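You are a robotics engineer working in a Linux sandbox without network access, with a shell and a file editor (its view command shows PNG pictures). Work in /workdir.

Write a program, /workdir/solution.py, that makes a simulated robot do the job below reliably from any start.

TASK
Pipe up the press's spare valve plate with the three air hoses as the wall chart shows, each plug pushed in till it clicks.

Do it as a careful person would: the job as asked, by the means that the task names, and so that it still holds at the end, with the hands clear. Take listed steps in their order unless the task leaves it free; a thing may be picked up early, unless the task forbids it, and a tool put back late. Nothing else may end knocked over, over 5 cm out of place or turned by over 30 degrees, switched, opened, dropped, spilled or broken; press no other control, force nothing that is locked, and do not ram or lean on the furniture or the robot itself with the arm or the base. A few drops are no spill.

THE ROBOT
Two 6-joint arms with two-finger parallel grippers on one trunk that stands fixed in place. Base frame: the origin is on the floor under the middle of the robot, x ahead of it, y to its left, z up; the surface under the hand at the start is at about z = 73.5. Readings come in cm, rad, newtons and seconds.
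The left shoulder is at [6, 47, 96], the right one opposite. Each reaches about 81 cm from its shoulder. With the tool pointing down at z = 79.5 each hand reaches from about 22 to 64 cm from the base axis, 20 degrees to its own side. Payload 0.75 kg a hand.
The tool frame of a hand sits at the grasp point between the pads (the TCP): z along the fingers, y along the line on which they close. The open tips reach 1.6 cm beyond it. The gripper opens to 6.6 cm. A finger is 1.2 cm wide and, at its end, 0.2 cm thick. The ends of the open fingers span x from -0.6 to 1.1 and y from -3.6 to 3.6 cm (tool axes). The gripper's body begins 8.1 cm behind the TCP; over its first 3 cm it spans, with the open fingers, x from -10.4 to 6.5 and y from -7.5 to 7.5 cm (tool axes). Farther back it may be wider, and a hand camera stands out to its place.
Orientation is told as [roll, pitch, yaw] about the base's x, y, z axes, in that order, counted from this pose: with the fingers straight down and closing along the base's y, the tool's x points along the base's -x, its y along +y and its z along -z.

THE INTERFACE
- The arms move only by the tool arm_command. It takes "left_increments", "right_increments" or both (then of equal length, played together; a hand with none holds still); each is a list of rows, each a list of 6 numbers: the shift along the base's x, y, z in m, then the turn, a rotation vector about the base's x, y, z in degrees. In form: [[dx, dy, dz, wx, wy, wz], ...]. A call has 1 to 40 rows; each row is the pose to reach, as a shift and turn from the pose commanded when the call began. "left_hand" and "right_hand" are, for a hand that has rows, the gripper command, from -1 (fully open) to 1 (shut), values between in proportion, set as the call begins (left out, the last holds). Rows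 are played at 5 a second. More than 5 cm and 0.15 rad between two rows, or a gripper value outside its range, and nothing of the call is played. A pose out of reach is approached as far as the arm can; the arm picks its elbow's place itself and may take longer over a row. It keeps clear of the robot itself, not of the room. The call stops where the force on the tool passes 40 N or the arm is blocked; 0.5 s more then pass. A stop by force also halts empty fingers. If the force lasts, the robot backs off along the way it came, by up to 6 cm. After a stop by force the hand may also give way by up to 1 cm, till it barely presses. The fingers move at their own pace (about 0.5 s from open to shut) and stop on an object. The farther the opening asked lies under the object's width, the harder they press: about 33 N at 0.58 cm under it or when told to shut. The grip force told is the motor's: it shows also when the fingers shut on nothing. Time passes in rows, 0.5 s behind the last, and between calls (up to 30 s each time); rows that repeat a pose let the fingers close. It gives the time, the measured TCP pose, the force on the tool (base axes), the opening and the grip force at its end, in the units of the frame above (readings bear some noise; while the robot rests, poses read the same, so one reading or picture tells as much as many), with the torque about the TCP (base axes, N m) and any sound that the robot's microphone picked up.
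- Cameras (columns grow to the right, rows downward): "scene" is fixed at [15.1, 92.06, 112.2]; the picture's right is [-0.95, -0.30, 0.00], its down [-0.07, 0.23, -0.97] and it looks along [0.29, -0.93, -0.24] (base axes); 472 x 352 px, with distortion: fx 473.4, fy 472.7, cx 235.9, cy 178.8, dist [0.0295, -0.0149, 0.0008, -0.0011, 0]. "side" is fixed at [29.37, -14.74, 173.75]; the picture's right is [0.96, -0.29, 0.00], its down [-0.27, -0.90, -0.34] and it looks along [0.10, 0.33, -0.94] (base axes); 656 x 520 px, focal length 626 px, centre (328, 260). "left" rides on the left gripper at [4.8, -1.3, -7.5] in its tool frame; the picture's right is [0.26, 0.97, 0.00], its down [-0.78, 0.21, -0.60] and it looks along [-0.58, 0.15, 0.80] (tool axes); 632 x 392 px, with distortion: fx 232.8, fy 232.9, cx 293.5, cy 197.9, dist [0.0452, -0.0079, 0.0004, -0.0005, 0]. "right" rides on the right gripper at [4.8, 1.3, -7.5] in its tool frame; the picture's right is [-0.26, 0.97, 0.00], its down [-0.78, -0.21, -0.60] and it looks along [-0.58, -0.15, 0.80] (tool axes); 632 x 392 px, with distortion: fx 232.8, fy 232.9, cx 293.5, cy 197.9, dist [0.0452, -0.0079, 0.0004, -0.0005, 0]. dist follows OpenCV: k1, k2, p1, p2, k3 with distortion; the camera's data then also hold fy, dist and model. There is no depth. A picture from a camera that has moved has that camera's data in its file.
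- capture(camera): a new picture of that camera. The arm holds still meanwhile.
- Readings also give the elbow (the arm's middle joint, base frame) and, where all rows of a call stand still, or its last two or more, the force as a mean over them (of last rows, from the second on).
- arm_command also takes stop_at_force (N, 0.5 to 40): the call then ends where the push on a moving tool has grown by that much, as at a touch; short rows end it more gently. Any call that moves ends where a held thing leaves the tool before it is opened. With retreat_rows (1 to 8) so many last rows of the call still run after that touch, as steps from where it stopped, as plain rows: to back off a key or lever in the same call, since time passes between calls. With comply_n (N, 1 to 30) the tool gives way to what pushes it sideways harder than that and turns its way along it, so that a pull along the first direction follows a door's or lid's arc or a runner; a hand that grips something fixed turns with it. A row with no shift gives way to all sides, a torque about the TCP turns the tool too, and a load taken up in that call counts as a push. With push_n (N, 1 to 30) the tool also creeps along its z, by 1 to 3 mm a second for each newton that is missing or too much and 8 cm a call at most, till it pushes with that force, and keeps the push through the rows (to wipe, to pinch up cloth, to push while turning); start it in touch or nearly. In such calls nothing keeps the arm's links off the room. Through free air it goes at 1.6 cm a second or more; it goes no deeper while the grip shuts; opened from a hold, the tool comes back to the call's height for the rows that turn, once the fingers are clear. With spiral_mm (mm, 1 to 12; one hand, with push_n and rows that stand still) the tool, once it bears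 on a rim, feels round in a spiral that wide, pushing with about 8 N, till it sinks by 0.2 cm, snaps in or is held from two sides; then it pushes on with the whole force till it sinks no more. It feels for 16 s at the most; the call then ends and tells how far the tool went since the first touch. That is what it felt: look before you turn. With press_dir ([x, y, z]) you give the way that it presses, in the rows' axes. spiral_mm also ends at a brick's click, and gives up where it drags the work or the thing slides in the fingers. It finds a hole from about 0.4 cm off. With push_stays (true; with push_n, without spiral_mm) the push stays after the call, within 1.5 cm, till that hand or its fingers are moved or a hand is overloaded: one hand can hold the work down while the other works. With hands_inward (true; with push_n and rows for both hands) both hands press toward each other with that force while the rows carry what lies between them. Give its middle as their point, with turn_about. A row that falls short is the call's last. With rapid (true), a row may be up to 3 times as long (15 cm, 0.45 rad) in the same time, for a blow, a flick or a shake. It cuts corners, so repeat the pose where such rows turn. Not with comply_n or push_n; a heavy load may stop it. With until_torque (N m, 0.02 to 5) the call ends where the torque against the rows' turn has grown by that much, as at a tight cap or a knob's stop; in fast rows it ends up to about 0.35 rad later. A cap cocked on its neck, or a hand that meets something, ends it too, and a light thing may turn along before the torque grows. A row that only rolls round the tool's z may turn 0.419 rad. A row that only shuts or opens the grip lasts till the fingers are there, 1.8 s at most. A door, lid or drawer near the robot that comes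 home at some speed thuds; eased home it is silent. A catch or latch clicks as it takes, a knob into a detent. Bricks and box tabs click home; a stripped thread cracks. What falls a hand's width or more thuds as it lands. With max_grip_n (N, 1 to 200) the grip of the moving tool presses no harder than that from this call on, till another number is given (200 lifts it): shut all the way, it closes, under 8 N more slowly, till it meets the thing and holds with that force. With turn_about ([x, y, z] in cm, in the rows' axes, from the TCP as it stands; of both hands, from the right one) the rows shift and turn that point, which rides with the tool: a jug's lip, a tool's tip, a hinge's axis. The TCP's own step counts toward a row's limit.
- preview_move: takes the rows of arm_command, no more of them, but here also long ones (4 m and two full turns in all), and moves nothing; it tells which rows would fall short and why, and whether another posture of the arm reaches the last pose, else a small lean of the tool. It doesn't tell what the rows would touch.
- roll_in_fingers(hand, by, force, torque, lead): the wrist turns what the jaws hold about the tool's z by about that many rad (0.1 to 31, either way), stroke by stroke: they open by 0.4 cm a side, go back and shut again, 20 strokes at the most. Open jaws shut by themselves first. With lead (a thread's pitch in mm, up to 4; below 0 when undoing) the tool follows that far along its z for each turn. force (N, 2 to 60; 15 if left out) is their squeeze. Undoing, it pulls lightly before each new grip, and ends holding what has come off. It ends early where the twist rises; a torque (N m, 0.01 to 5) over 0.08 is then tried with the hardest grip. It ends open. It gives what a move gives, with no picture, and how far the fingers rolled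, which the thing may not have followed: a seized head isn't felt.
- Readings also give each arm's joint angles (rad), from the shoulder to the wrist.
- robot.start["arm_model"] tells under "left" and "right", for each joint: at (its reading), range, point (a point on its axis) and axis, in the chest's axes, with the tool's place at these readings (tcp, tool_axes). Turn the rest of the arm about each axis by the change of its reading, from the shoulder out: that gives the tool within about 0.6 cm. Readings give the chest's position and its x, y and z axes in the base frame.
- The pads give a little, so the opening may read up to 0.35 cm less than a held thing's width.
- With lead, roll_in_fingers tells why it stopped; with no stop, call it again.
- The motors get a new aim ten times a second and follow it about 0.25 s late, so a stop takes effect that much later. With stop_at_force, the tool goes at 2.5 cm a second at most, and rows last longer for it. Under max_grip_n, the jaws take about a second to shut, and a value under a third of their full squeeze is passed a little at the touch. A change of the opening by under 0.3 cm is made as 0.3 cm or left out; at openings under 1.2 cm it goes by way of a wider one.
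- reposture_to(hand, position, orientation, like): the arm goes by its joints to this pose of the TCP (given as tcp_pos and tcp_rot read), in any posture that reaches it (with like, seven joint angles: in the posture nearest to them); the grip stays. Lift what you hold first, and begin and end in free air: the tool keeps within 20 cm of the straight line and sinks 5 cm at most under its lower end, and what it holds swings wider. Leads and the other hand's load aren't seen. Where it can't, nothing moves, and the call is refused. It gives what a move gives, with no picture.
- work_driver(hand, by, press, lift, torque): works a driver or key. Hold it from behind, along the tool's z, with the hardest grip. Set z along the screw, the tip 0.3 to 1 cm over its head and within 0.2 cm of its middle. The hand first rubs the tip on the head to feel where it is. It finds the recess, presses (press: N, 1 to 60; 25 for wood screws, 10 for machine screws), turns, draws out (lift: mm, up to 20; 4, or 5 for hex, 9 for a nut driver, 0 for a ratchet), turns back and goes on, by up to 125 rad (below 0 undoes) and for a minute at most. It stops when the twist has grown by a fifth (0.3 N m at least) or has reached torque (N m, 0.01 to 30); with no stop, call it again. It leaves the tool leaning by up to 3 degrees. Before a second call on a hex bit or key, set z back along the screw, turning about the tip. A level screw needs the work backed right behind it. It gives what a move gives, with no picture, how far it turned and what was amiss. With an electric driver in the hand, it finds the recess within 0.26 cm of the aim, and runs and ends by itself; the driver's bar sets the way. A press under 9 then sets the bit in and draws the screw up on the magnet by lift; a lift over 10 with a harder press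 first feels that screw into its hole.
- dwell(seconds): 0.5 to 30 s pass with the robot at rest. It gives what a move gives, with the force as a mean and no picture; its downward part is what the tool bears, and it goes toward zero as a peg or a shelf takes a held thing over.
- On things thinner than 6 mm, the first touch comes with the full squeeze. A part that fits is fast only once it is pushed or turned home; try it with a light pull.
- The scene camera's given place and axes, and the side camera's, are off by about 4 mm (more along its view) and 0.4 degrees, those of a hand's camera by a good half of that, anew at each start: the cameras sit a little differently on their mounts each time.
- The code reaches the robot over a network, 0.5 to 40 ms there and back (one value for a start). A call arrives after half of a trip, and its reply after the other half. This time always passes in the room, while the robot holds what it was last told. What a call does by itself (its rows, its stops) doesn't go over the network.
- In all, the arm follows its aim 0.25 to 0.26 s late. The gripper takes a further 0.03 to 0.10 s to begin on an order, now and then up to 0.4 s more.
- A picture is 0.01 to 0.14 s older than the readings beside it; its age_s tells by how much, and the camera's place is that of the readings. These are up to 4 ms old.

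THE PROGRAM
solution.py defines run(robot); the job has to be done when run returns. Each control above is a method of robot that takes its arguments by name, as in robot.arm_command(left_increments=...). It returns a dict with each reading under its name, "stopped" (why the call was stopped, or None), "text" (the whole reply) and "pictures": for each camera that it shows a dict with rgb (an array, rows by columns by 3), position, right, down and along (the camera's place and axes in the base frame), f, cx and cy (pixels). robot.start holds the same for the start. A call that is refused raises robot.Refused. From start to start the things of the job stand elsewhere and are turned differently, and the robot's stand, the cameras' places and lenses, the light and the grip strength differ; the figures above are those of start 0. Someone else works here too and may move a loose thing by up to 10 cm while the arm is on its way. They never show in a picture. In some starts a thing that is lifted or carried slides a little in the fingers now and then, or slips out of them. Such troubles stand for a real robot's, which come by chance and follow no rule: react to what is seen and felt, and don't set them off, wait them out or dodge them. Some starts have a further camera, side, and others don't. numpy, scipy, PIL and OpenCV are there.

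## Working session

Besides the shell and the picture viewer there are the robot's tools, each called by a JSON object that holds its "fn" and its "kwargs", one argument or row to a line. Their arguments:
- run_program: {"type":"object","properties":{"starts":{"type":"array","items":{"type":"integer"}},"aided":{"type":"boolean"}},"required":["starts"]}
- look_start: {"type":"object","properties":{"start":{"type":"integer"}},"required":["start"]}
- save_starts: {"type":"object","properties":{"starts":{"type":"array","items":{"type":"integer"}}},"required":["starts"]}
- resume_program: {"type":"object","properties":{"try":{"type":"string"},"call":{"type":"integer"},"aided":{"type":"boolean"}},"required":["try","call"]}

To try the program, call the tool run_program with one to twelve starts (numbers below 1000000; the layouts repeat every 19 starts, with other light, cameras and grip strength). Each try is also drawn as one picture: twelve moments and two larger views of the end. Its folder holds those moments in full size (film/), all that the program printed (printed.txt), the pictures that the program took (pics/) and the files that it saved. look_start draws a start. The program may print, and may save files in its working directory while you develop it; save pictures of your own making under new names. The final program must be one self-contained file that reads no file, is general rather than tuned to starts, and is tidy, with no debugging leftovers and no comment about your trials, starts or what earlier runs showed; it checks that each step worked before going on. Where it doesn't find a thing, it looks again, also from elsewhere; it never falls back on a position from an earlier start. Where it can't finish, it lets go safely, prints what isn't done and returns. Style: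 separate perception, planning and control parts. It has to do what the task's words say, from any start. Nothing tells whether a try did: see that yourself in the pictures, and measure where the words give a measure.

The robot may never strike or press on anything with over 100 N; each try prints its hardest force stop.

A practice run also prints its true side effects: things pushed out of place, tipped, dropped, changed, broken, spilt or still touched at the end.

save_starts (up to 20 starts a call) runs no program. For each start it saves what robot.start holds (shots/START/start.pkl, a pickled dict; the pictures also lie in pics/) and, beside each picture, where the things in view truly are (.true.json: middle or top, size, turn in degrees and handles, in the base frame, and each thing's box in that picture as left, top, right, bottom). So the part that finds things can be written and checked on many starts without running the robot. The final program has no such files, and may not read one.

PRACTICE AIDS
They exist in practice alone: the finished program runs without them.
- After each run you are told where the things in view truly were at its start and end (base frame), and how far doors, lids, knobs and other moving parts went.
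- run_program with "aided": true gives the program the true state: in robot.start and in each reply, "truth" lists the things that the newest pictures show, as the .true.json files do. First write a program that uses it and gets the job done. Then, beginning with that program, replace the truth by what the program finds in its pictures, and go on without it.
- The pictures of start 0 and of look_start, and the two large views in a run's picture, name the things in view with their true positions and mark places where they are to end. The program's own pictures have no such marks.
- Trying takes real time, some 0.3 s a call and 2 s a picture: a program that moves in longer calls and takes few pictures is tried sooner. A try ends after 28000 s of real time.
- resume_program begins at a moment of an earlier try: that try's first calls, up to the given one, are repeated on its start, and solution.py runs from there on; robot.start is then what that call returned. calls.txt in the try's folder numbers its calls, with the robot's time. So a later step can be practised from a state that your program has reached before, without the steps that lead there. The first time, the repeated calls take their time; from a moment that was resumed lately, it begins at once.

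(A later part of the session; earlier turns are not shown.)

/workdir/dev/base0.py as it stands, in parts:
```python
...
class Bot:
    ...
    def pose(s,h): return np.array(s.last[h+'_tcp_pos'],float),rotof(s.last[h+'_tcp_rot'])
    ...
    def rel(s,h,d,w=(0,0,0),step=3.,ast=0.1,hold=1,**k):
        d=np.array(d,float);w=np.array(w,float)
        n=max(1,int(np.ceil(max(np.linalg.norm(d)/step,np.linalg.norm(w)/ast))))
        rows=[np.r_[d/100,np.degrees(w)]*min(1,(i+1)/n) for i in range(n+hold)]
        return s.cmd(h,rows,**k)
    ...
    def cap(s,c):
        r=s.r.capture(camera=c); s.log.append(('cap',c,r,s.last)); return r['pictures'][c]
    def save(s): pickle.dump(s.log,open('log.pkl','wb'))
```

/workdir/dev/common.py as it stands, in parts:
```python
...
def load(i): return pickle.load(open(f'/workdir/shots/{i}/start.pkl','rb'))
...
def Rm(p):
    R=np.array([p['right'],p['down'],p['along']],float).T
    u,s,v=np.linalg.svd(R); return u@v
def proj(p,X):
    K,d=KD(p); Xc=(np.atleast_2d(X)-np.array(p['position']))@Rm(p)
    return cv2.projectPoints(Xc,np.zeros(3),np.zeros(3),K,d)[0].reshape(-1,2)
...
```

{"fn": "run_program", "kwargs": {
  "starts": [0],
  "aided": true
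}}

```text
start 0: the program ran to its end; ended at 32 s after 43 calls; force stops 0; side effects: wa red hose a is still touched; picture: runs/003_start0/film.png
truly, at the start (base frame, cm): red air hose middle [38.1, 19.1, 73.9]; red hose plug middle [49.3, 20.6, 74.2], turned -112.0 degrees; red hose plug middle [45.2, 10.4, 74.2], turned -112.0 degrees; blue air hose middle [25.7, 17.4, 73.8]; blue hose plug middle [32.0, 26.7, 74.2], turned -64.0 degrees; blue hose plug middle [37.1, 17.0, 74.3], turned -62.0 degrees; yellow air hose middle [38.1, -13.6, 73.9]; yellow hose plug middle [44.8, -4.5, 74.2], turned -65.0 degrees; yellow hose plug middle [49.4, -14.5, 74.2], turned -65.0 degrees
truly, at the end (base frame, cm): red air hose middle [38.0, 19.8, 75.2]; red hose plug middle [49.6, 25.5, 77.9], turned -90.0 degrees; red hose plug middle [45.1, 10.3, 74.2], turned -111.0 degrees; blue air hose middle [25.7, 17.4, 73.8]; blue hose plug middle [32.0, 26.7, 74.2], turned -64.0 degrees; blue hose plug middle [37.1, 17.0, 74.3], turned -62.0 degrees; yellow air hose middle [38.1, -13.6, 73.9]; yellow hose plug middle [44.8, -4.5, 74.2], turned -65.0 degrees; yellow hose plug middle [49.4, -14.5, 74.2], turned -65.0 degrees; white flannel cloth middle [40.6, -50.0, 75.7], its own corners [[40.2, -50.7, 73.6], [48.8, -59.7, 73.6], [40.6, -56.0, 79.6], [38.1, -36.5, 73.6]], 30% lying open; cork filler middle [23.5, 54.8, 75.1], turned 0.0 degrees; chestnut lift middle [30.1, 63.5, 75.2], turned 0.0 degrees
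['Refused', 'start']
right t 2.4 [ 31.89 -24.86 100.21] err [-0.11  0.14  0.21] [-0.    0.81  0.4 ] F [4.3, 6.3, 1.9] w 6.6 0.1 
left t 4.9 [40.09 22.11 92.56] err [0.09 0.11 0.56] [-0.59 -0.11 -0.67] F [0.1, -1.0, 4.1] w 6.6 0.0 
left t 5.8 [40.11 22.22 91.92] err [ 0.11  0.22 -0.08] [-0.11 -0.28  0.48] F [0.5, -0.5, 3.9] w 6.6 0.0 
left t 7.7 [47.67 29.78 82.  ] err [-0.33 -0.22  0.  ] [-0.   -0.07 -0.11] F [0.5, -0.8, 2.2] w 6.6 0.1 
left t 8.6 [47.75 30.18 81.76] err [-0.25  0.18 -0.24] [0.24 0.34 0.05] F [-3.9, 0.5, 2.6] w 6.6 0.1 
left t 10.0 [51.77 35.43 78.82] err [-0.23 -0.07 -0.18] [ 0.24  0.62 -0.12] F [-5.5, 0.7, 4.3] w 6.6 0.0 
left t 10.9 [52.27 35.51 79.11] err [0.27 0.01 0.11] [-0.09 -0.87 -0.24] F [-1.3, -0.4, 2.8] w 6.6 0.1 
left t 12.5 [52.03 25.75 78.64] err [ 0.03  0.25 -0.36] [-0.37  0.59  0.27] F [-4.1, 3.3, 3.8] w 6.6 0.0 
left t 13.4 [51.98 25.5  78.82] err [-0.02  0.   -0.18] [0.41 0.31 0.29] F [-3.2, 3.4, 3.0] w 6.6 0.0 
left t 14.6 [52.26 20.51 79.41] err [0.26 0.01 0.41] [-0.   -0.18 -0.4 ] F [-4.1, 4.3, 5.6] w 6.6 0.0 
left t 15.5 [51.93 20.33 78.95] err [-0.07 -0.17 -0.05] [-0.07 -0.    0.14] F [-4.7, 5.1, 3.4] w 6.6 0.1 
left t 16.9 [52.05 15.68 79.94] err [ 0.05  0.18 -0.06] [ 0.08 -0.44  0.48] F [-5.7, 6.1, 3.4] w 6.6 0.0 
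left t 17.8 [51.99 15.45 79.96] err [-0.01 -0.05 -0.04] [ 0.36  0.02 -0.04] F [-3.3, 2.6, 3.6] w 6.6 0.1 
left t 19.2 [47.58 10.95 80.4 ] err [-0.42  0.45 -1.6 ] [ 1.09  1.38 -0.56] F [-1.2, 2.1, -2.6] w 6.6 0.2 
left t 20.1 [47.71 10.45 81.42] err [-0.29 -0.05 -0.58] [ 0.45  0.31 -0.13] F [1.5, 0.0, -5.1] w 6.6 0.1 
left t 21.9 [48.4  20.48 81.19] err [ 0.04 -0.5   1.01] [-1.46  0.8   0.68] F [6.0, -4.1, -4.4] w 4.3 0.0 
left t 22.8 [48.64 20.77 81.18] err [ 0.28 -0.21  1.  ] [-0.67 -1.04 -0.05] F [2.9, -2.0, -1.1] w 4.3 0.0 
left t 24.1 [48.53 21.   77.42] err [0.17 0.02 0.74] [-0.56 -0.77 -0.28] F [-1.4, 0.0, 2.3] w 4.3 0.0 
left t 25.1 [48.14 21.29 76.5 ] err [-0.22  0.31 -0.18] [0.04 0.59 0.1 ] F [-4.7, 3.4, 4.4] w 4.3 0.1 
left t 26.1 [48.52 20.82 75.4 ] err [ 0.16 -0.16  0.22] [-0.35  0.01  0.46] F [-11.5, 7.3, 10.8] w 4.32 0.1 
left t 27.9 [48.65 20.89 75.38] err None None F [-3.9, 2.9, 6.8] w 1.34 33.4 
left t 29.1 [48.25 21.03 77.52] err None None F [5.6, -2.0, -6.4] w 1.34 32.8 
left t 30.6 [48.96 25.48 78.96] err [-0.04 -0.02 -0.04] [ 0.89 -0.3  -0.18] F [4.5, -2.7, -5.6] w 1.34 33.3 
left t 31.6 [48.96 25.39 78.95] err [-0.04 -0.11 -0.05] [ 0.23 -0.12 -0.12] F [4.4, -3.9, -5.8] w 1.34 33.4
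```

```bash
cd /workdir; ls runs/*/ runs/*/pics
```

```text
runs/002_start0/:
calls.txt
film
film.png
pics
printed.txt
solution.py

runs/002_start0/pics:
000_left.json
000_left.png
000_right.json
000_right.png
000_scene.json
000_scene.png
000_side.json
000_side.png
005_left.json
005_left.png

runs/003_start0/:
calls.txt
film
film.png
log.pkl
pics
printed.txt
solution.py

runs/003_start0/pics:
000_left.json
000_left.png
000_right.json
000_right.png
000_scene.json
000_scene.png
000_side.json
000_side.png
005_left.json
005_left.png
008_left.json
008_left.png
012_left.json
012_left.png
015_left.json
015_left.png
018_left.json
018_left.png
019_side.json
019_side.png
020_scene.json
020_scene.png
023_left.json
023_left.png
026_left.json
026_left.png
030_left.json
030_left.png
033_left.json
033_left.png
034_scene.json
034_scene.png
036_left.json
036_left.png
037_scene.json
037_scene.png
039_left.json
039_left.png
041_left.json
041_left.png
045_left.json
045_left.png
046_side.json
046_side.png
047_scene.json
047_scene.png
```

```bash
cd /workdir; cat > dev/mm.py <<'E'
#!/usr/bin/env python3
# usage: mm.py out cols scale [crop x0,y0,x1,y1|-] files...
import sys,cv2,numpy as np,os
out,cols,sc,crop=sys.argv[1],int(sys.argv[2]),float(sys.argv[3]),sys.argv[4]
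ims=[]
for f in sys.argv[5:]:
    im=cv2.imread(f)
    if crop!='-':
        x0,y0,x1,y1=map(int,crop.split(',')); im=im[y0:y1,x0:x1]
    im=cv2.resize(im,None,fx=sc,fy=sc,interpolation=cv2.INTER_CUBIC if sc>1 else cv2.INTER_AREA)
    cv2.putText(im,os.path.basename(f)[:-4],(3,14),0,0.5,(0,255,255),1); ims.append(im)
H=max(i.shape[0] for i in ims);W=max(i.shape[1] for i in ims)
ims=[cv2.copyMakeBorder(im,0,H-im.shape[0],0,W-im.shape[1],0) for im in ims]
while len(ims)%cols: ims.append(np.zeros_like(ims[0]))
cv2.imwrite(out,np.vstack([np.hstack(ims[j:j+cols]) for j in range(0,len(ims),cols)]))
E
chmod +x dev/mm.py; dev/mm.py v/a.png 3 1 - runs/003_start0/pics/0{05,08,12,15,18,23,26,30,33,36,41,45}_left.png; cat runs/003_start0/calls.txt | head -8
```

```text
1 2.4 s arm_command
2 4.9 s arm_command
3 5.8 s arm_command
4 5.9 s capture
5 7.7 s arm_command
6 8.6 s arm_command
7 8.7 s capture
8 10.0 s arm_command
```

View /workdir/v/a.png

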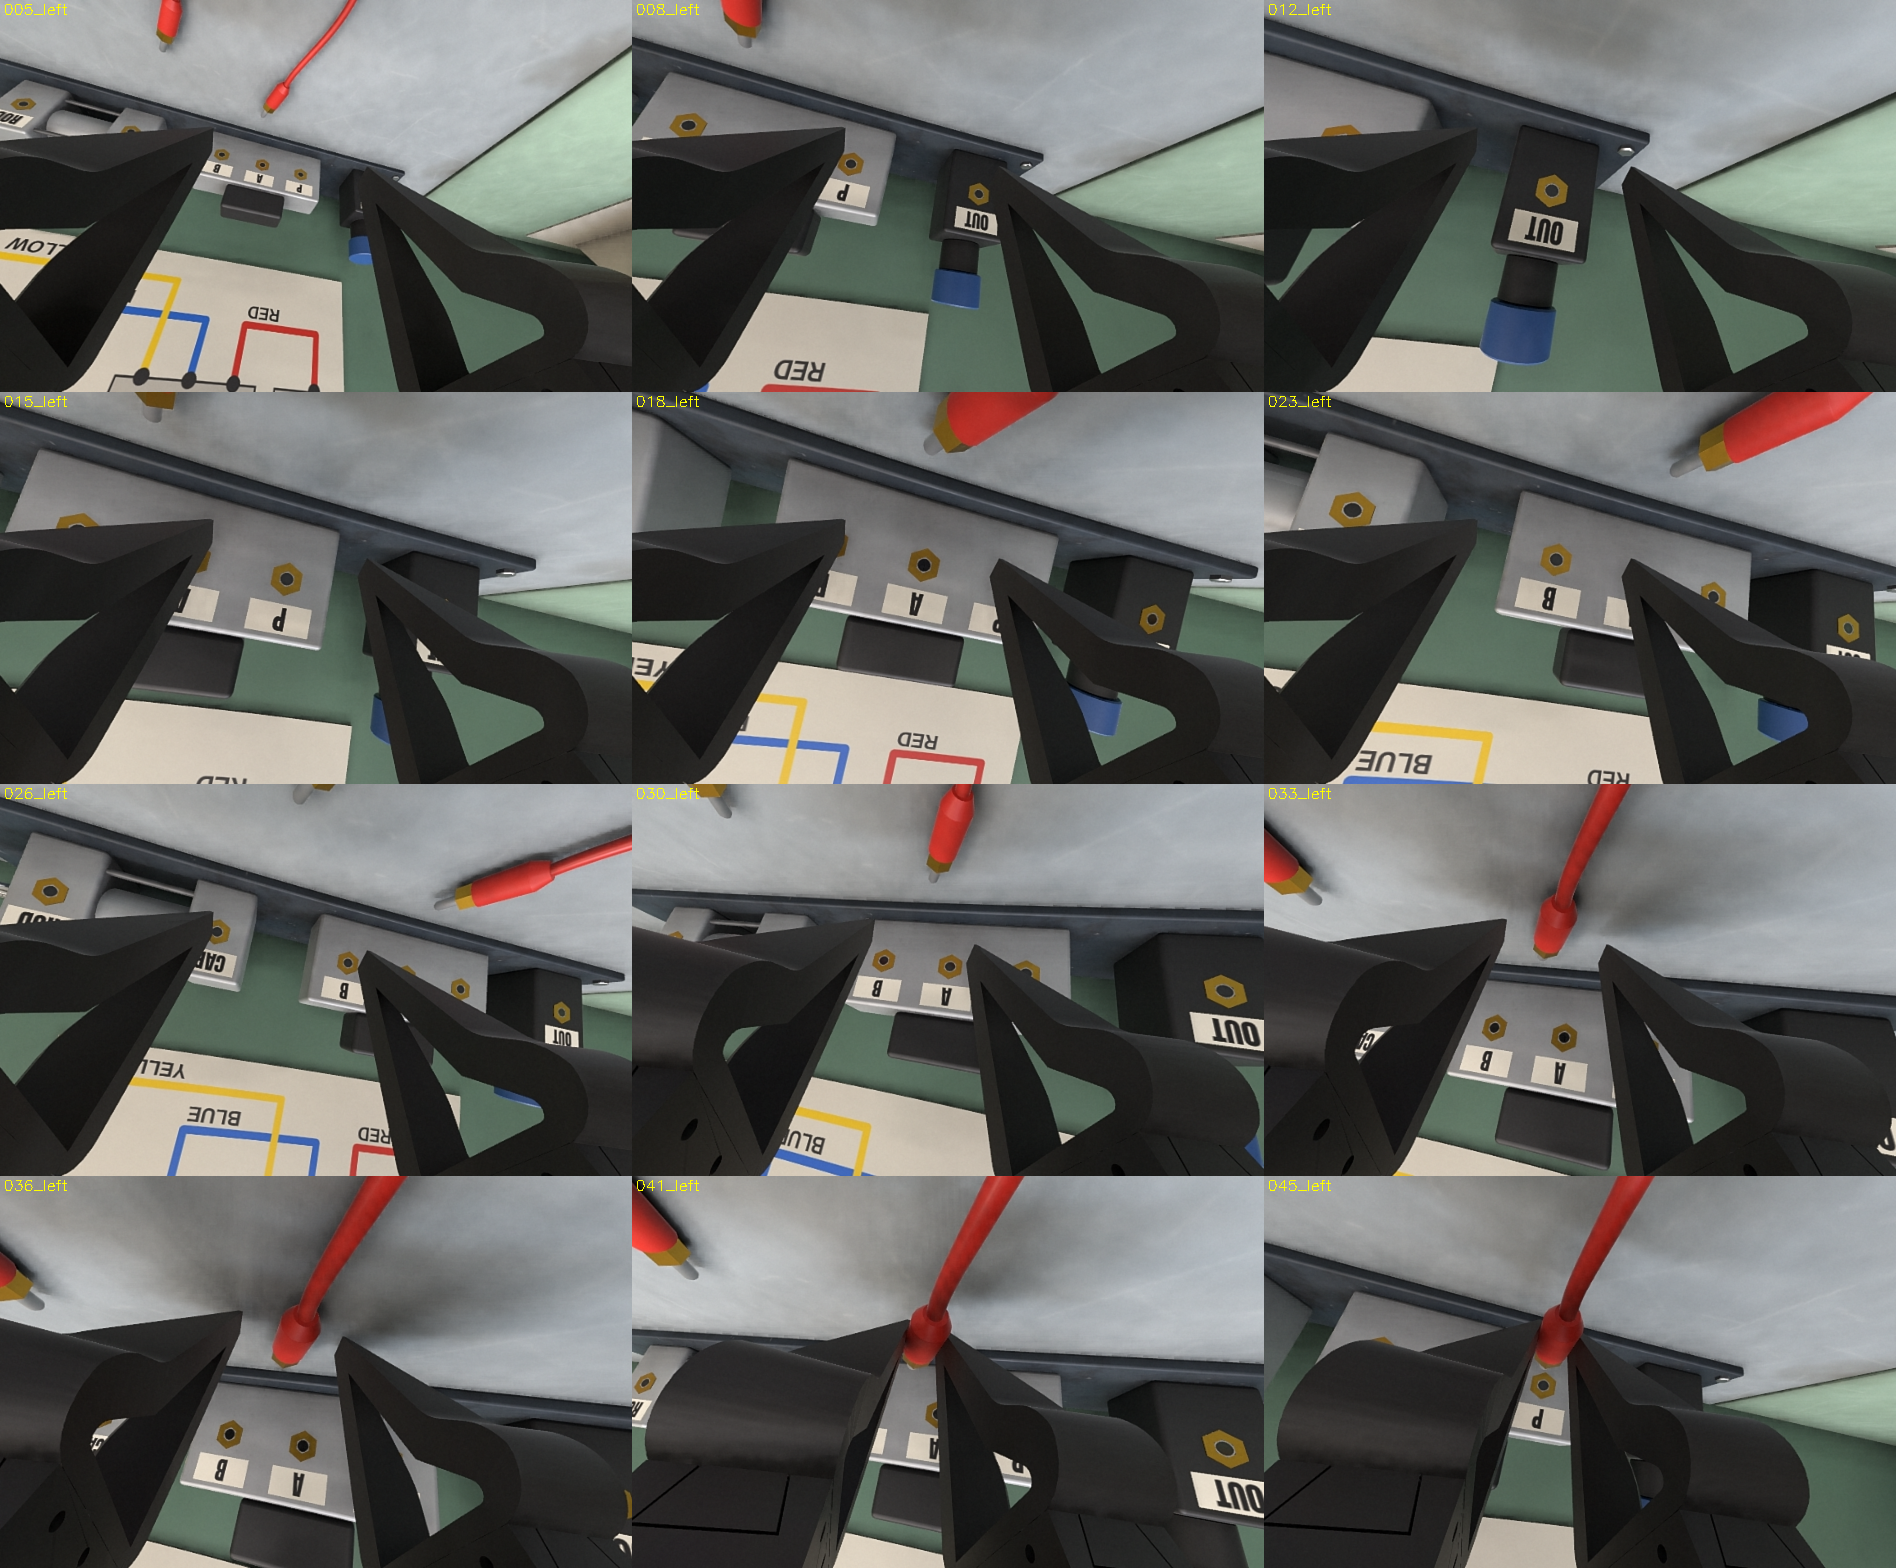

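```bash
cd /workdir; P=runs/003_start0/pics; dev/mm.py v/a1.png 1 3 130,50,632,290 $P/018_left.png;  dev/mm.py v/a2.png 1 3 0,20,502,240 $P/026_left.png; dev/mm.py v/a3.png 2 4 210,100,398,280 $P/012_left.png $P/045_left.png; python3 -c "
import cv2,numpy as np
a=[cv2.imread(f'v/a{i}.png') for i in (1,2,3)]; W=min(x.shape[1] for x in a); cv2.imwrite('v/a.png',np.vstack([x[:,:W] for x in a[:2]]))"
```

```text
(no output)
```

View /workdir/v/a.png

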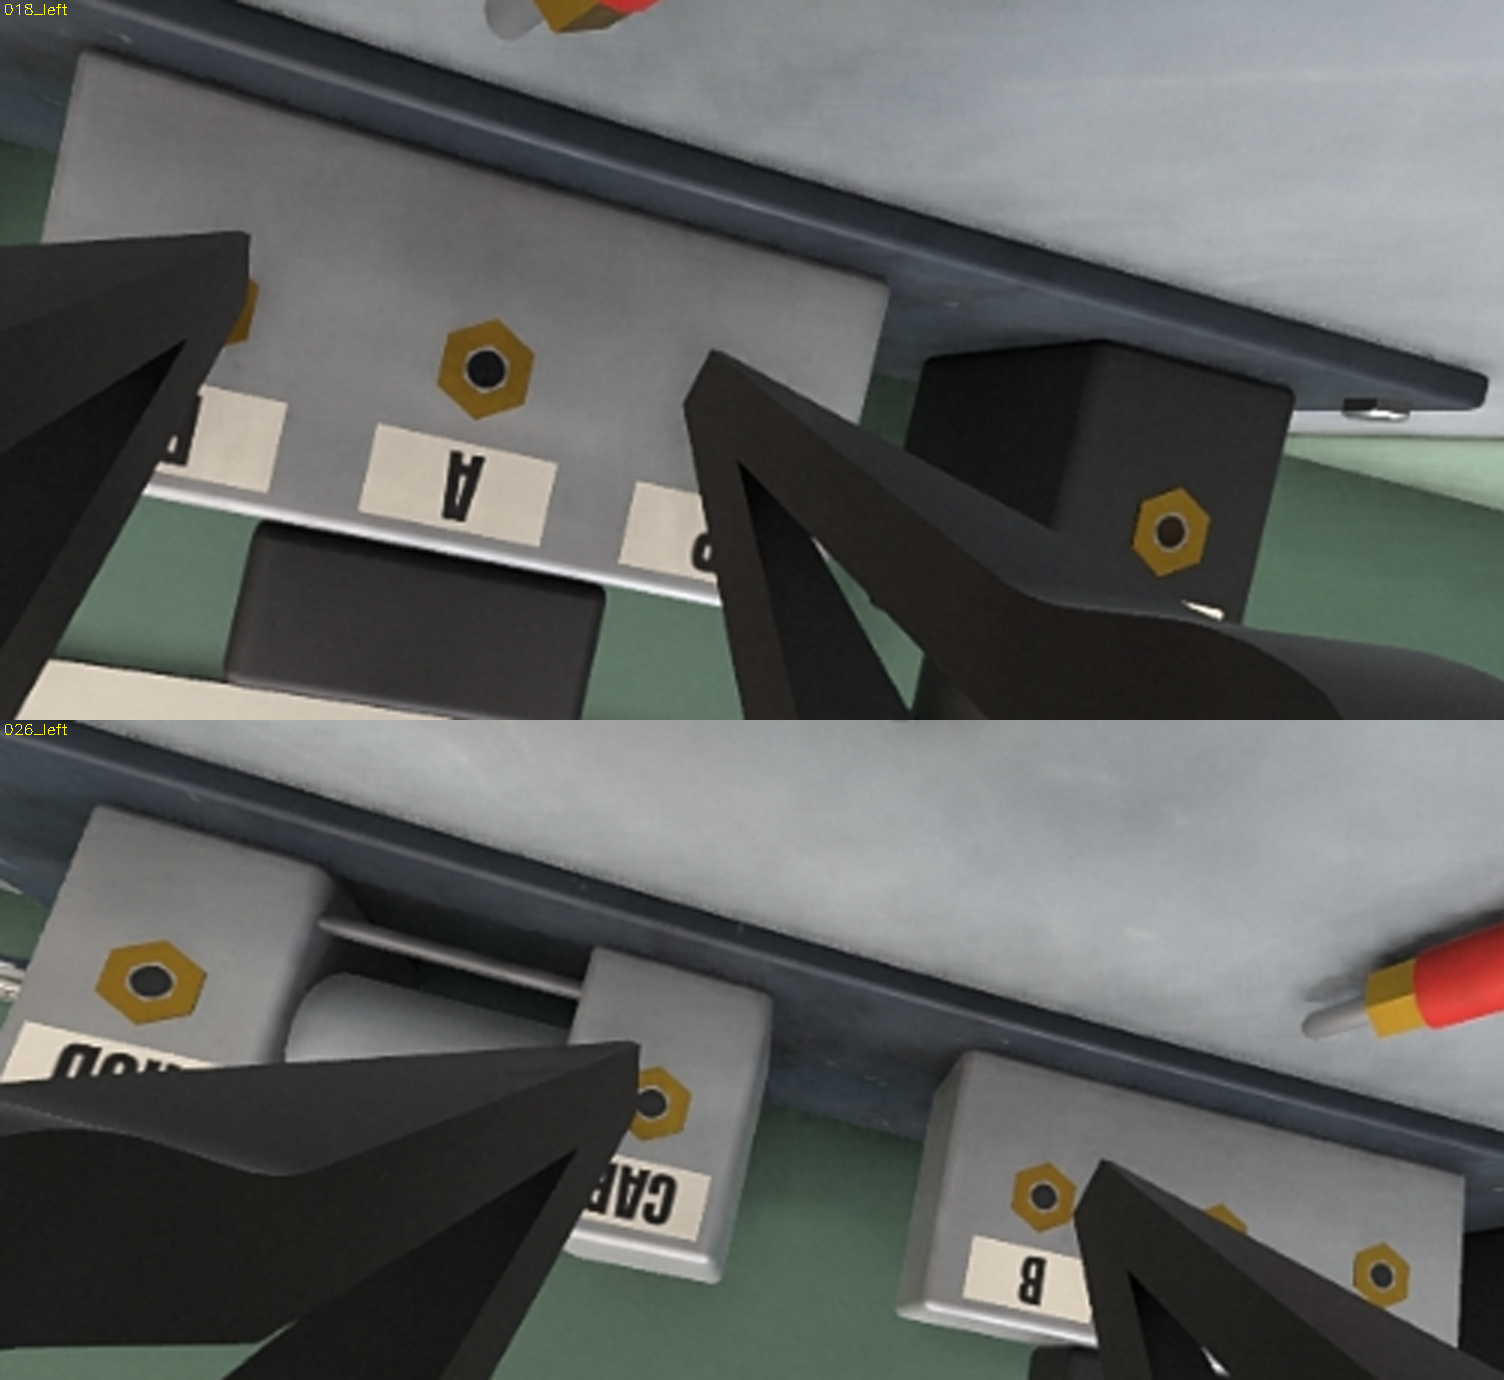

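View /workdir/v/a3.png

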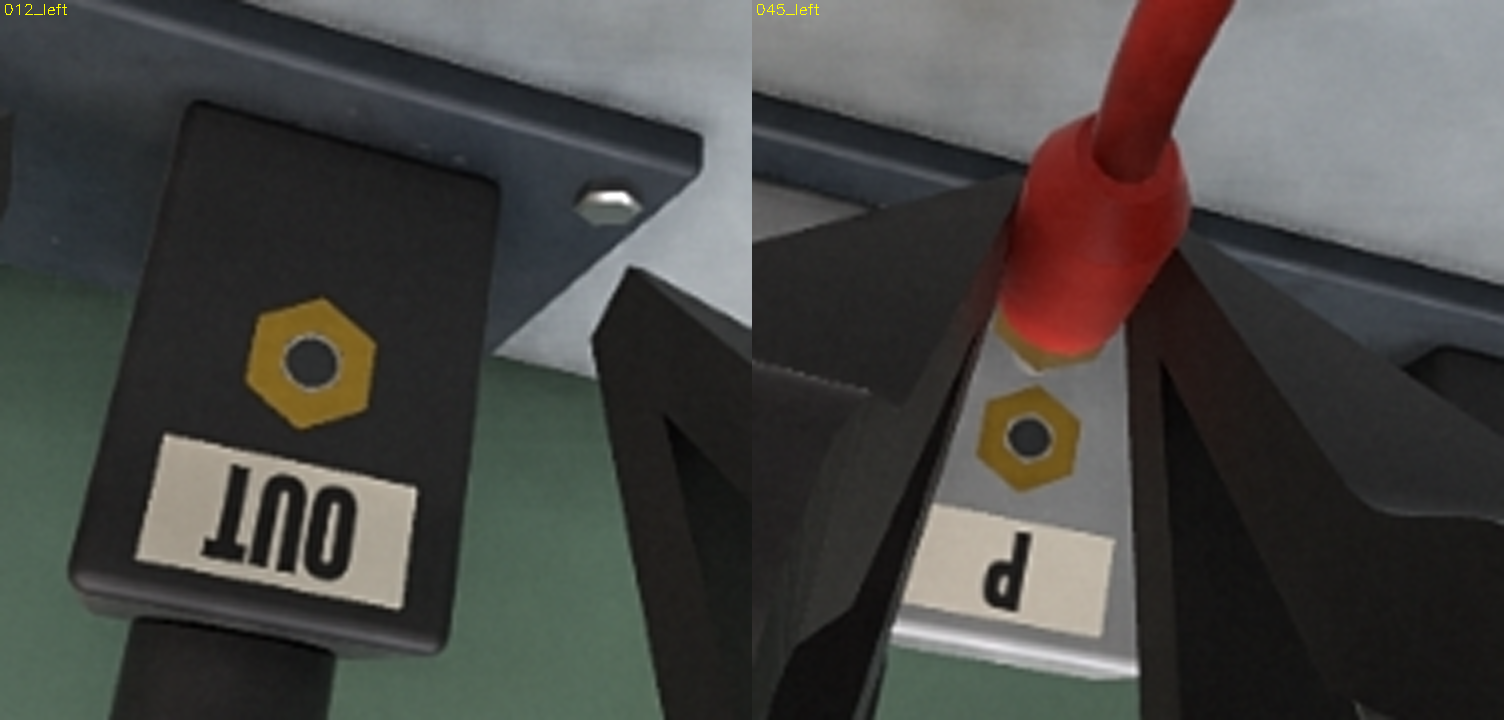

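```bash
cd /workdir/dev; cat >> common.py <<'E'
def pic(path):
    p=json.load(open(path.replace('.png','.json'))); p['rgb']=cv2.imread(path)[:,:,::-1].copy(); return p
E
cat > t2.py <<'E'
from common import *
from scipy.optimize import least_squares
from scipy.spatial.transform import Rotation as Rot
P='../runs/003_start0/pics/'
par=dict(pz=4.5,yO=22,yP=12,yB=2,yC=-8,lw=1.6,l0=1.3,l1=2.9,vw=7.7,rw=2.2,cw=2.2,rd=4.6,th=0.6,px=-1.5,py=27,hx=.9,rt=7.6,lwO=1.6,lwC=1.6)
def obs(q):
    g=type('o',(),q); A=7;R=-18
    return {'018':((130,50,3,0),[((0,A,g.pz),486,369),((0,A-g.lw,g.pz+g.l0),378,424),((0,A+g.lw,g.pz+g.l0),558,464),((0,A-g.lw,g.pz+g.l1),358,509),((0,A+g.lw,g.pz+g.l1),541,546),
     ((0,g.yO,g.pz),1171,531),((0,g.yB+g.lw,g.pz+g.l0),287,403),((0,g.yB+g.lw,g.pz+g.l1),268,492),((0,g.yP-g.lw,g.pz+g.l0),637,482),((0,g.yP-g.lw,g.pz+g.l1),618,562),
     ((0,A-g.vw,g.th),82,50),((0,A+g.vw,g.th),891,285),((0,g.yO-g.rw,g.th),1100,339),((0,g.yO+g.rw,g.th),1296,392),((g.rd,g.yO-g.rw,g.th),925,358),((g.px,g.py,0),1489,377),((g.px,g.py,g.th),1484,405),((0,A,g.pz+g.hx),477,420),((0,A,g.pz-g.hx),497,318)]),
     '026':((0,20,3,720),[((0,R,g.pz),151,981),((0,g.yC,g.pz),651,1103),((0,g.yB,g.pz),1043,1196),((0,g.yP,g.pz),1381,1275),((0,R-g.cw,g.th),97,805),((0,R+g.cw,g.th),330,872),((0,g.yC-g.cw,g.th),594,946),((0,g.yC+g.cw,g.th),772,997),((0,A-g.vw,g.th),965,1050),((0,A+g.vw,g.th),1466,1176),
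       ((0,R-g.lwC,g.pz+g.l0),24,1021),((0,g.yC+g.lwC,g.pz+g.l0),711,1175),((0,g.yC+g.lwC,g.pz+g.l1),698,1240),((0,g.yB-g.lw,g.pz+g.l0),973,1236),((0,g.yB-g.lw,g.pz+g.l1),962,1292)]),
     '012':((210,100,4,0),[((0,g.yO,g.pz),311,363),((0,g.yO-g.lwO,g.pz+g.l0),165,434),((0,g.yO+g.lwO,g.pz+g.l0),418,488),((0,g.yO-g.lwO,g.pz+g.l1),135,558),((0,g.yO+g.lwO,g.pz+g.l1),402,609),((0,g.yO-g.rw,g.th),188,98),((0,g.yO+g.rw,g.th),501,182),((0,g.yO-g.rw,g.rt),68,590),((0,g.yO+g.rw,g.rt),449,650),((g.px,g.py,0),703,134),((g.px,g.py,g.th),703,168)])}
pics={k:pic(P+k+'_left.png') for k in ['018','026','012']}
N=len(par)
def res(x):
    q=dict(zip(par,x[:N])); out=[]
    for i,(k,((x0,y0,s,oy),L)) in enumerate(obs(q).items()):
        p=dict(pics[k]); d=x[N+6*i:N+6*i+6]; R=Rot.from_rotvec(d[3:]).as_matrix()@Rm(p)
        p['position']=np.array(p['position'])+d[:3]-[56,13.5,73.5]; p['right'],p['down'],p['along']=R.T
        uv=np.array([[x0+(a+.5)/s-.5,y0+(b-oy+.5)/s-.5] for _,a,b in L])
        out.append((proj(p,np.array([l[0] for l in L],float))-uv).ravel())
    return np.concatenate(out)
r=least_squares(res,np.r_[list(par.values()),np.zeros(18)])
print(dict(zip(par,r.x[:N].round(2).tolist())),np.sqrt(np.mean(r.fun**2)))
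for i in range(3): print(r.x[N+6*i:N+6*i+3],np.degrees(r.x[N+6*i+3:N+6*i+6]))
E
python3 t2.py
```

```text
{'pz': 4.18, 'yO': 21.87, 'yP': 11.96, 'yB': 2.0, 'yC': -7.95, 'lw': 1.71, 'l0': 1.41, 'l1': 2.97, 'vw': 7.63, 'rw': 2.41, 'cw': 2.18, 'rd': 4.61, 'th': 0.63, 'px': -1.38, 'py': 26.65, 'hx': 0.96, 'rt': 7.62, 'lwO': 1.71, 'lwC': 1.71} 0.48656901566810423
[ 0.33 -0.23  0.12] [-0.3   2.57  0.16]
[ 0.59 -0.17  0.48] [-0.63  3.22  0.07]
[ 0.26 -0.33 -0.36] [-0.3   0.2  -0.21]
```

```bash
cd /workdir/dev; cat > t3.py <<'E'
from common import *
L=pickle.load(open('../runs/003_start0/log.pkl','rb'))
for e in L[-16:]:
    r=e[4] if e[0]=='cmd' else e[2]
    print(e[0],e[1],r.get('left_tcp_pos'),[(t['centre'],t['yaw'],t['tilt'],t['foot_top_z']) for t in r.get('truth',[]) if t['name']=='red hose plug'] if isinstance(r.get('truth',[]),list) else r['truth'].keys())
print(L[-1][2].keys(), L[-1][2]['text'])
E
python3 t3.py
```

```text
cmd left [48.53, 21.0, 77.42] [([49.3, 20.6, 74.2], -112.0, 90, [73.5, 75.0]), ([45.2, 10.4, 74.2], -112.0, 90, [73.5, 75.0])]
cmd left [48.14, 21.29, 76.5] [([49.3, 20.6, 74.2], -112.0, 90, [73.5, 75.0]), ([45.2, 10.4, 74.2], -112.0, 90, [73.5, 75.0])]
cap left None [([49.3, 20.6, 74.2], -112.0, 90, [73.5, 75.0]), ([45.2, 10.4, 74.2], -112.0, 90, [73.5, 75.0])]
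cap scene None [([49.3, 20.6, 74.2], -112.0, 90, [73.5, 75.0]), ([45.2, 10.4, 74.2], -112.0, 90, [73.5, 75.0])]
cmd left [48.52, 20.82, 75.4] [([49.3, 20.6, 74.2], -112.0, 90, [73.5, 75.0]), ([45.2, 10.4, 74.2], -112.0, 90, [73.5, 75.0])]
cap left None [([49.3, 20.6, 74.2], -112.0, 90, [73.5, 75.0]), ([45.2, 10.4, 74.2], -112.0, 90, [73.5, 75.0])]
cap scene None [([49.3, 20.6, 74.2], -112.0, 90, [73.5, 75.0]), ([45.2, 10.4, 74.2], -112.0, 90, [73.5, 75.0])]
cmd left [48.65, 20.89, 75.38] [([49.3, 20.7, 74.3], -111.0, 91, [73.5, 75.1]), ([45.2, 10.4, 74.2], -112.0, 90, [73.5, 75.0])]
cap left None [([49.3, 20.7, 74.3], -111.0, 91, [73.5, 75.1]), ([45.2, 10.4, 74.2], -112.0, 90, [73.5, 75.0])]
cmd left [48.25, 21.03, 77.52] [([48.9, 20.8, 76.5], -111.0, 89, [75.6, 77.3]), ([45.2, 10.3, 74.2], -112.0, 90, [73.4, 75.1])]
cap left None [([48.9, 20.8, 76.5], -111.0, 89, [75.6, 77.3]), ([45.2, 10.3, 74.2], -112.0, 90, [73.4, 75.1])]
cmd left [48.96, 25.48, 78.96] [([49.7, 25.5, 77.9], -90.0, 91, [77.0, 78.7]), ([45.1, 10.3, 74.2], -111.0, 90, [73.4, 75.1])]
cmd left [48.96, 25.39, 78.95] [([49.6, 25.5, 77.9], -90.0, 90, [77.0, 78.7]), ([45.1, 10.3, 74.2], -111.0, 90, [73.4, 75.1])]
cap left None [([49.6, 25.5, 77.9], -90.0, 90, [77.0, 78.7]), ([45.1, 10.3, 74.2], -111.0, 90, [73.4, 75.1])]
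cap side None [([49.6, 25.5, 77.9], -90.0, 90, [77.0, 78.7]), ([45.1, 10.3, 74.2], -111.0, 90, [73.4, 75.1])]
cap scene None [([49.6, 25.5, 77.9], -90.0, 90, [77.0, 78.7]), ([45.1, 10.3, 74.2], -111.0, 90, [73.4, 75.1])]
dict_keys(['stopped', 'text', 'taken', 'truth', 'pictures']) taken
```

```bash
cd /workdir; cat >> dev/base0.py <<'E'
def tplug(b,name,near):
    L=[t for t in b.last['truth'] if t['name']==name+' hose plug']
    return min(L,key=lambda t:np.linalg.norm(np.array(t['centre'])-near))
def rep(b,h,name,tag=''):
    p,R=b.pose(h); t=tplug(b,name,p); L=b.last
    extra=[l for l in L['text'].split('\n') if not l.startswith(('left','right','chest','time'))]
    print(tag,'tcp',p,'rot',np.degrees(L[h+'_tcp_rot']).round(1),'plug',t['centre'],t['yaw']+90,t['tilt']-90,'F',L[h+'_force'],'w',L[h+'_width'],extra)
def servo(b,h,name,goal,n=5,tol=0.06):
    for i in range(n):
        t=tplug(b,name,b.pose(h)[0]); e=np.array(goal)-t['centre']
        if np.abs(e[1:]).max()<tol and abs(e[0])<0.2: break
        b.rel(h,e*0.8); rep(b,h,name,'servo')
E
cat dev/base0.py > solution.py; cat >> solution.py <<'E'
def run(robot):
    b=Bot(robot); h='left'
    b.rel(h,[0,0,0]); b.cap('left'); rep(b,h,'red')
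    servo(b,h,'red',[52.7,25.5,77.7]); b.cap('left')
    for i in range(14):
        b.rel(h,[0.3,0,0]); rep(b,h,'red','push')
        if i in (3,7): b.cap('left')
        if b.last['stopped']: break
    b.cap('left'); b.cap('side')
    for i in range(16):
        b.rel(h,[-0.4,0,0]); rep(b,h,'red','pull')
    b.cap('left')
    b.save()
E
```

```text
(no output)
```

{"fn": "resume_program", "kwargs": {
  "try": "003_start0",
  "call": 40,
  "aided": true
}}

```text
start 0: the program ran to its end; ended at 65 s after 43 calls; force stops 0; side effects: wa red hose a is still touched; picture: runs/004_start0/film.png
truly, at the start (base frame, cm): red air hose middle [38.1, 19.1, 73.9]; red hose plug middle [49.3, 20.6, 74.2], turned -112.0 degrees; red hose plug middle [45.2, 10.4, 74.2], turned -112.0 degrees; blue air hose middle [25.7, 17.4, 73.8]; blue hose plug middle [32.0, 26.7, 74.2], turned -64.0 degrees; blue hose plug middle [37.1, 17.0, 74.3], turned -62.0 degrees; yellow air hose middle [38.1, -13.6, 73.9]; yellow hose plug middle [44.8, -4.5, 74.2], turned -65.0 degrees; yellow hose plug middle [49.4, -14.5, 74.2], turned -65.0 degrees
truly, at the end (base frame, cm): red air hose middle [38.8, 20.8, 73.9]; red hose plug middle [49.5, 25.6, 76.7], turned -74.0 degrees; red hose plug middle [45.3, 10.1, 74.2], turned -121.0 degrees; blue air hose middle [26.4, 17.6, 73.9]; blue hose plug middle [32.0, 26.7, 74.2], turned -64.0 degrees; blue hose plug middle [37.7, 18.6, 74.3], turned -57.0 degrees; yellow air hose middle [38.1, -13.6, 73.9]; yellow hose plug middle [44.8, -4.5, 74.2], turned -65.0 degrees; yellow hose plug middle [49.4, -14.5, 74.2], turned -65.0 degrees; white flannel cloth middle [40.6, -50.0, 75.7], its own corners [[40.2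, -50.7, 73.6], [48.8, -59.7, 73.6], [40.6, -56.0, 79.6], [38.1, -36.5, 73.6]], 30% lying open; cork filler middle [23.5, 54.8, 75.1], turned 0.0 degrees
] rot [ -0.3 -33.8   0.1] plug [53.3, 24.8, 76.2] 8.0 21 F [-29.4, 6.5, 3.4] w 1.27 []
push tcp [53.08 24.74 77.01] rot [ -0.4 -33.6   0.1] plug [53.3, 24.8, 76.2] 9.0 22 F [-33.9, 6.5, 4.3] w 1.27 []
push tcp [53.25 24.69 76.83] rot [ -0.2 -33.3   0.2] plug [53.4, 24.7, 76.0] 11.0 28 F [-34.9, 8.5, 3.0] w 1.27 []
push tcp [53.45 24.67 76.69] rot [ -0.1 -33.1   0.2] plug [53.5, 24.7, 75.8] 13.0 33 F [-34.4, 8.5, 2.6] w 1.27 []
push tcp [53.65 24.62 76.64] rot [  0. -33.   0.] plug [53.6, 24.7, 75.7] 14.0 36 F [-35.7, 8.0, 4.2] w 1.27 []
push tcp [53.93 24.57 76.61] rot [  0.  -33.1  -0.1] plug [53.7, 24.6, 75.7] 15.0 39 F [-38.3, 8.2, 5.0] w 1.27 []
pull tcp [54.09 24.54 76.69] rot [  0.  -33.4  -0.1] plug [53.7, 24.6, 75.8] 15.0 41 F [-18.7, 0.0, 1.5] w 1.27 []
pull tcp [54.11 24.54 76.69] rot [  0.  -33.8  -0.2] plug [53.7, 24.6, 75.8] 15.0 41 F [-12.4, -5.2, 1.9] w 1.27 []
pull tcp [54.07 24.59 76.74] rot [  0.1 -34.1  -0.6] plug [53.7, 24.6, 75.8] 15.0 42 F [-0.5, -7.4, -3.8] w 1.27 []
pull tcp [54.08 24.91 77.09] rot [ -0.1 -34.7  -0.1] plug [53.7, 24.9, 76.1] 16.0 42 F [3.2, -6.6, -3.1] w 1.27 []
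pull tcp [53.93 25.2  77.41] rot [ -0.2 -35.    0.3] plug [53.6, 25.2, 76.4] 16.0 42 F [7.2, -5.4, -4.1] w 1.27 []
pull tcp [53.63 25.44 77.4 ] rot [ -0.3 -35.1   0.6] plug [53.3, 25.5, 76.5] 16.0 43 F [7.1, -4.8, -4.1] w 1.27 []
pull tcp [53.29 25.58 77.45] rot [ -0.2 -35.1   0.7] plug [53.0, 25.6, 76.5] 16.0 43 F [7.8, -4.6, -4.6] w 1.27 []
pull tcp [52.96 25.5  77.52] rot [ -0.3 -35.2   0.7] plug [52.6, 25.5, 76.5] 16.0 43 F [7.2, -4.3, -4.5] w 1.27 []
pull tcp [52.53 25.62 77.57] rot [ -0.2 -35.1   0.7] plug [52.2, 25.7, 76.6] 17.0 42 F [6.8, -3.8, -4.0] w 1.27 []
pull tcp [52.13 25.58 77.55] rot [ -0.2 -35.2   0.7] plug [51.8, 25.6, 76.6] 16.0 43 F [7.8, -3.8, -4.9] w 1.27 []
pull tcp [51.72 25.68 77.55] rot [ -0.1 -35.2   0.6] plug [51.4, 25.7, 76.6] 16.0 43 F [7.8, -3.1, -4.0] w 1.27 []
pull tcp [51.37 25.6  77.61] rot [ -0.2 -35.4   0.6] plug [51.0, 25.6, 76.6] 16.0 43 F [7.4, -3.6, -4.0] w 1.27 []
pull tcp [50.98 25.63 77.59] rot [ -0.2 -35.4   0.6] plug [50.6, 25.7, 76.6] 16.0 43 F [7.5, -4.4, -3.9] w 1.27 []
pull tcp [50.66 25.54 77.57] rot [ -0.3 -35.4   0.6] plug [50.3, 25.6, 76.6] 16.0 43 F [7.5, -3.4, -3.9] w 1.27 []
pull tcp [50.19 25.68 77.66] rot [ -0.2 -35.2   0.5] plug [49.8, 25.7, 76.7] 16.0 42 F [7.1, -3.8, -4.8] w 1.27 []
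pull tcp [49.9  25.6  77.71] rot [ -0.3 -35.2   0.6] plug [49.5, 25.6, 76.7] 16.0 42 F [7.2, -3.1, -4.5] w 1.27 []
```

```bash
cd /workdir; head -18 runs/004_start0/printed.txt; dev/mm.py v/a.png 4 2.5 210,100,370,260 runs/004_start0/pics/0[0-9][1-9]_left.png runs/004_start0/pics/0[1-9]0_left.png
```

```text
 tcp [48.94 25.4  78.99] rot [  0.3 -35.1  -0.2] plug [49.6, 25.5, 77.9] 0.0 0 F [4.2, -4.2, -5.6] w 1.34 []
servo tcp [51.6  25.34 80.19] rot [ -1.  -36.4   0.5] plug [52.3, 25.4, 79.1] 1.0 2 F [-6.4, 3.1, 2.3] w 1.34 []
servo tcp [51.79 25.36 79.07] rot [ -1.1 -36.3   0.7] plug [52.5, 25.4, 78.0] 1.0 2 F [-6.6, 2.0, 3.2] w 1.34 []
servo tcp [52.07 25.55 78.82] rot [ -1.1 -36.3   0.8] plug [52.8, 25.6, 77.8] 1.0 2 F [-4.7, 1.4, 3.8] w 1.34 []
servo tcp [52.1  25.5  78.74] rot [ -1.1 -36.3   0.8] plug [52.8, 25.6, 77.7] 1.0 2 F [-5.3, 2.9, 4.4] w 1.34 []
servo tcp [52.12 25.49 78.75] rot [ -1.2 -36.3   0.9] plug [52.9, 25.5, 77.7] 1.0 2 F [-4.3, 3.7, 4.9] w 1.34 []
push tcp [52.28 25.36 78.72] rot [ -1.4 -36.2   1.2] plug [53.0, 25.4, 77.7] 1.0 1 F [-6.0, 4.5, 3.5] w 1.34 []
push tcp [52.44 25.26 78.76] rot [ -1.3 -36.2   0.9] plug [53.2, 25.3, 77.7] 1.0 2 F [-7.1, 3.4, 3.7] w 1.34 []
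push tcp [52.49 25.22 78.61] rot [ -1.4 -35.9   1.1] plug [53.2, 25.2, 77.5] 1.0 1 F [-12.9, 5.1, 4.7] w 1.34 []
push tcp [52.52 25.13 78.41] rot [ -1.3 -35.5   1. ] plug [53.2, 25.2, 77.4] 1.0 1 F [-20.7, 6.5, 7.5] w 1.34 []
push tcp [52.52 25.04 78.28] rot [ -1.1 -35.2   0.9] plug [53.2, 25.1, 77.2] 1.0 1 F [-25.1, 7.8, 9.2] w 1.34 []
push tcp [52.62 24.95 77.82] rot [ -0.9 -34.7   0.7] plug [53.2, 25.0, 76.9] 2.0 7 F [-27.7, 7.3, 8.4] w 1.34 []
push tcp [52.71 24.91 77.62] rot [ -0.7 -34.4   0.6] plug [53.2, 24.9, 76.7] 3.0 10 F [-27.9, 7.2, 6.7] w 1.34 []
push tcp [52.81 24.85 77.36] rot [ -0.5 -34.    0.4] plug [53.3, 24.9, 76.5] 4.0 15 F [-30.8, 7.2, 5.4] w 1.32 []
push tcp [53.03 24.79 77.07] rot [ -0.3 -33.8   0.1] plug [53.3, 24.8, 76.2] 8.0 21 F [-29.4, 6.5, 3.4] w 1.27 []
push tcp [53.08 24.74 77.01] rot [ -0.4 -33.6   0.1] plug [53.3, 24.8, 76.2] 9.0 22 F [-33.9, 6.5, 4.3] w 1.27 []
push tcp [53.25 24.69 76.83] rot [ -0.2 -33.3   0.2] plug [53.4, 24.7, 76.0] 11.0 28 F [-34.9, 8.5, 3.0] w 1.27 []
push tcp [53.45 24.67 76.69] rot [ -0.1 -33.1   0.2] plug [53.5, 24.7, 75.8] 13.0 33 F [-34.4, 8.5, 2.6] w 1.27 [][ WARN:0@0.061] global loadsave.cpp:275 findDecoder imread_('runs/004_start0/pics/0[1-9]0_left.png'): can't open/read file: check file path/integrity
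Traceback (most recent call last):
  File "/workdir/dev/mm.py", line 9, in <module>
    x0,y0,x1,y1=map(int,crop.split(',')); im=im[y0:y1,x0:x1]
                                             ~~^^^^^^^^^^^^^
TypeError: 'NoneType' object is not subscriptable
```

View /workdir/v/a.png

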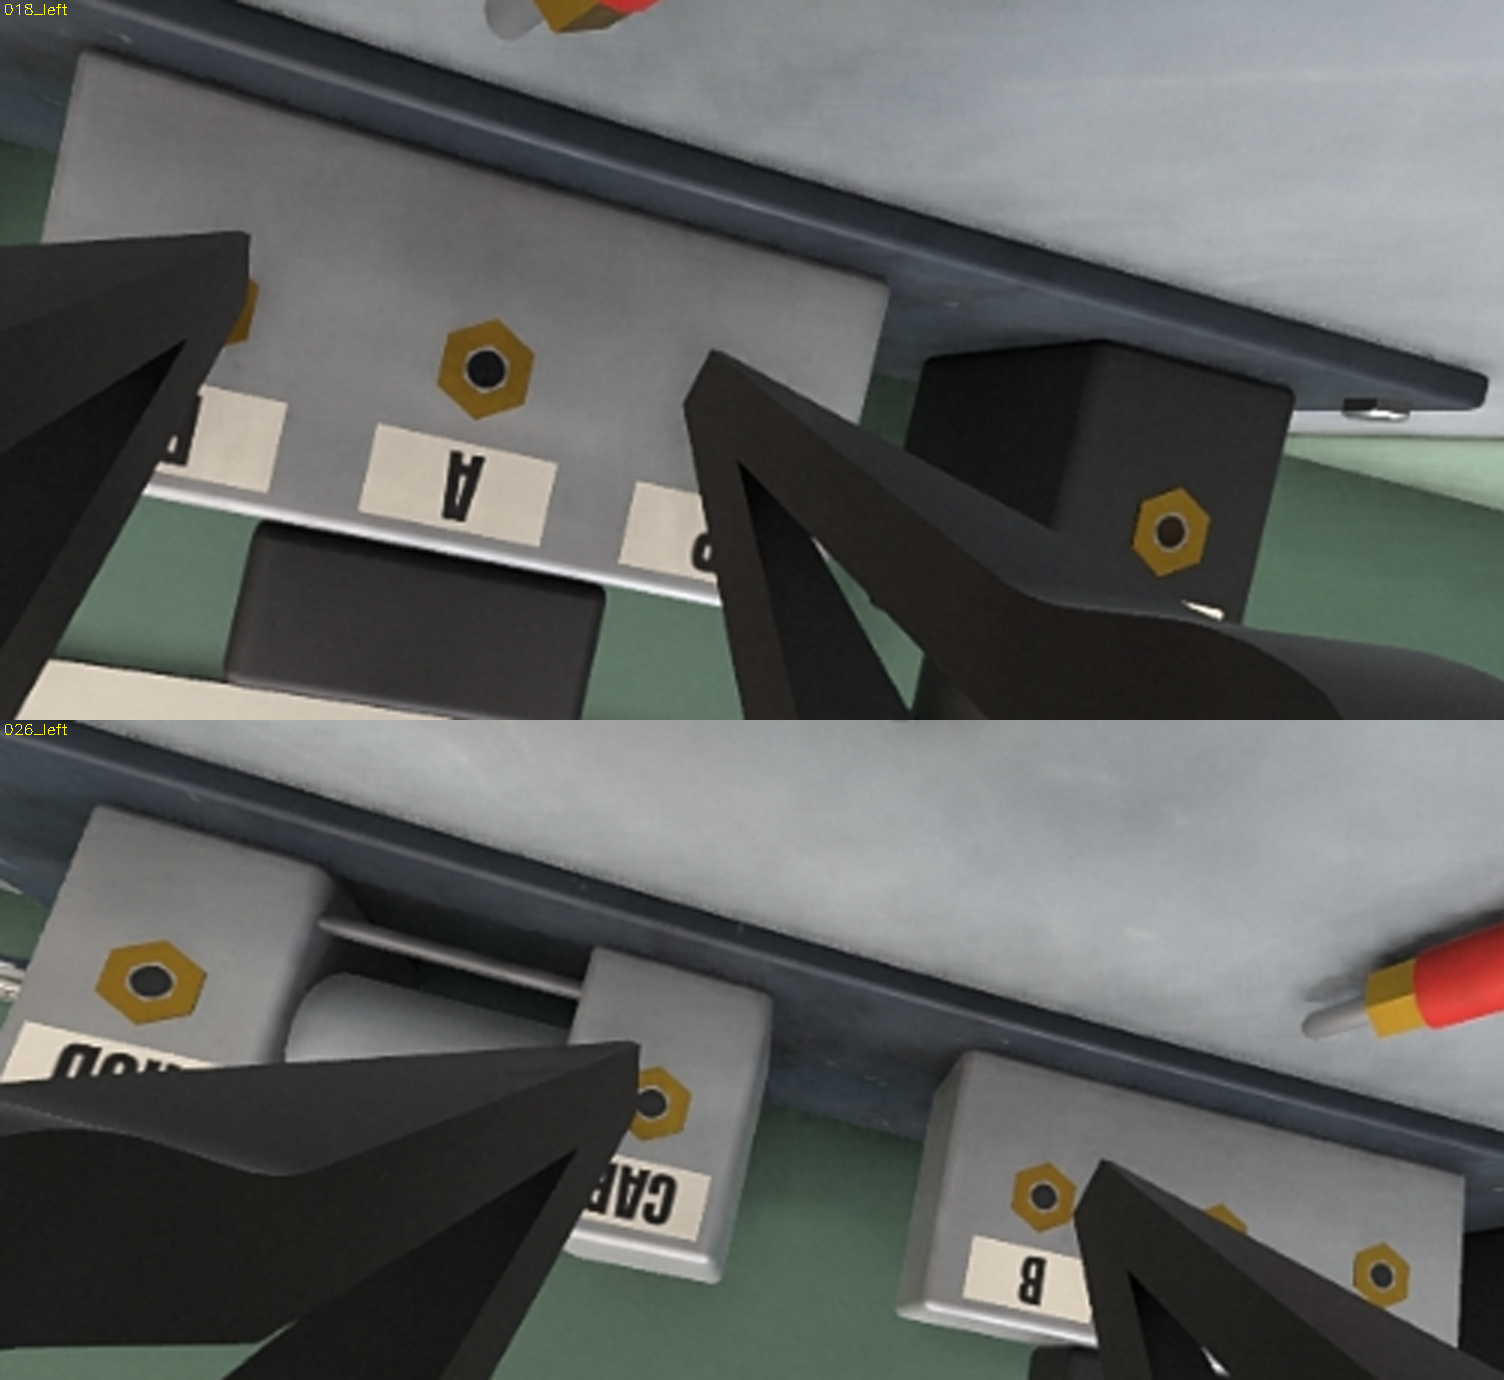

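```bash
cd /workdir; dev/mm.py v/a.png 3 3 220,110,370,240 $(ls runs/004_start0/pics/*_left.png | tail -6 | head -3)
```

```text
(no output)
```

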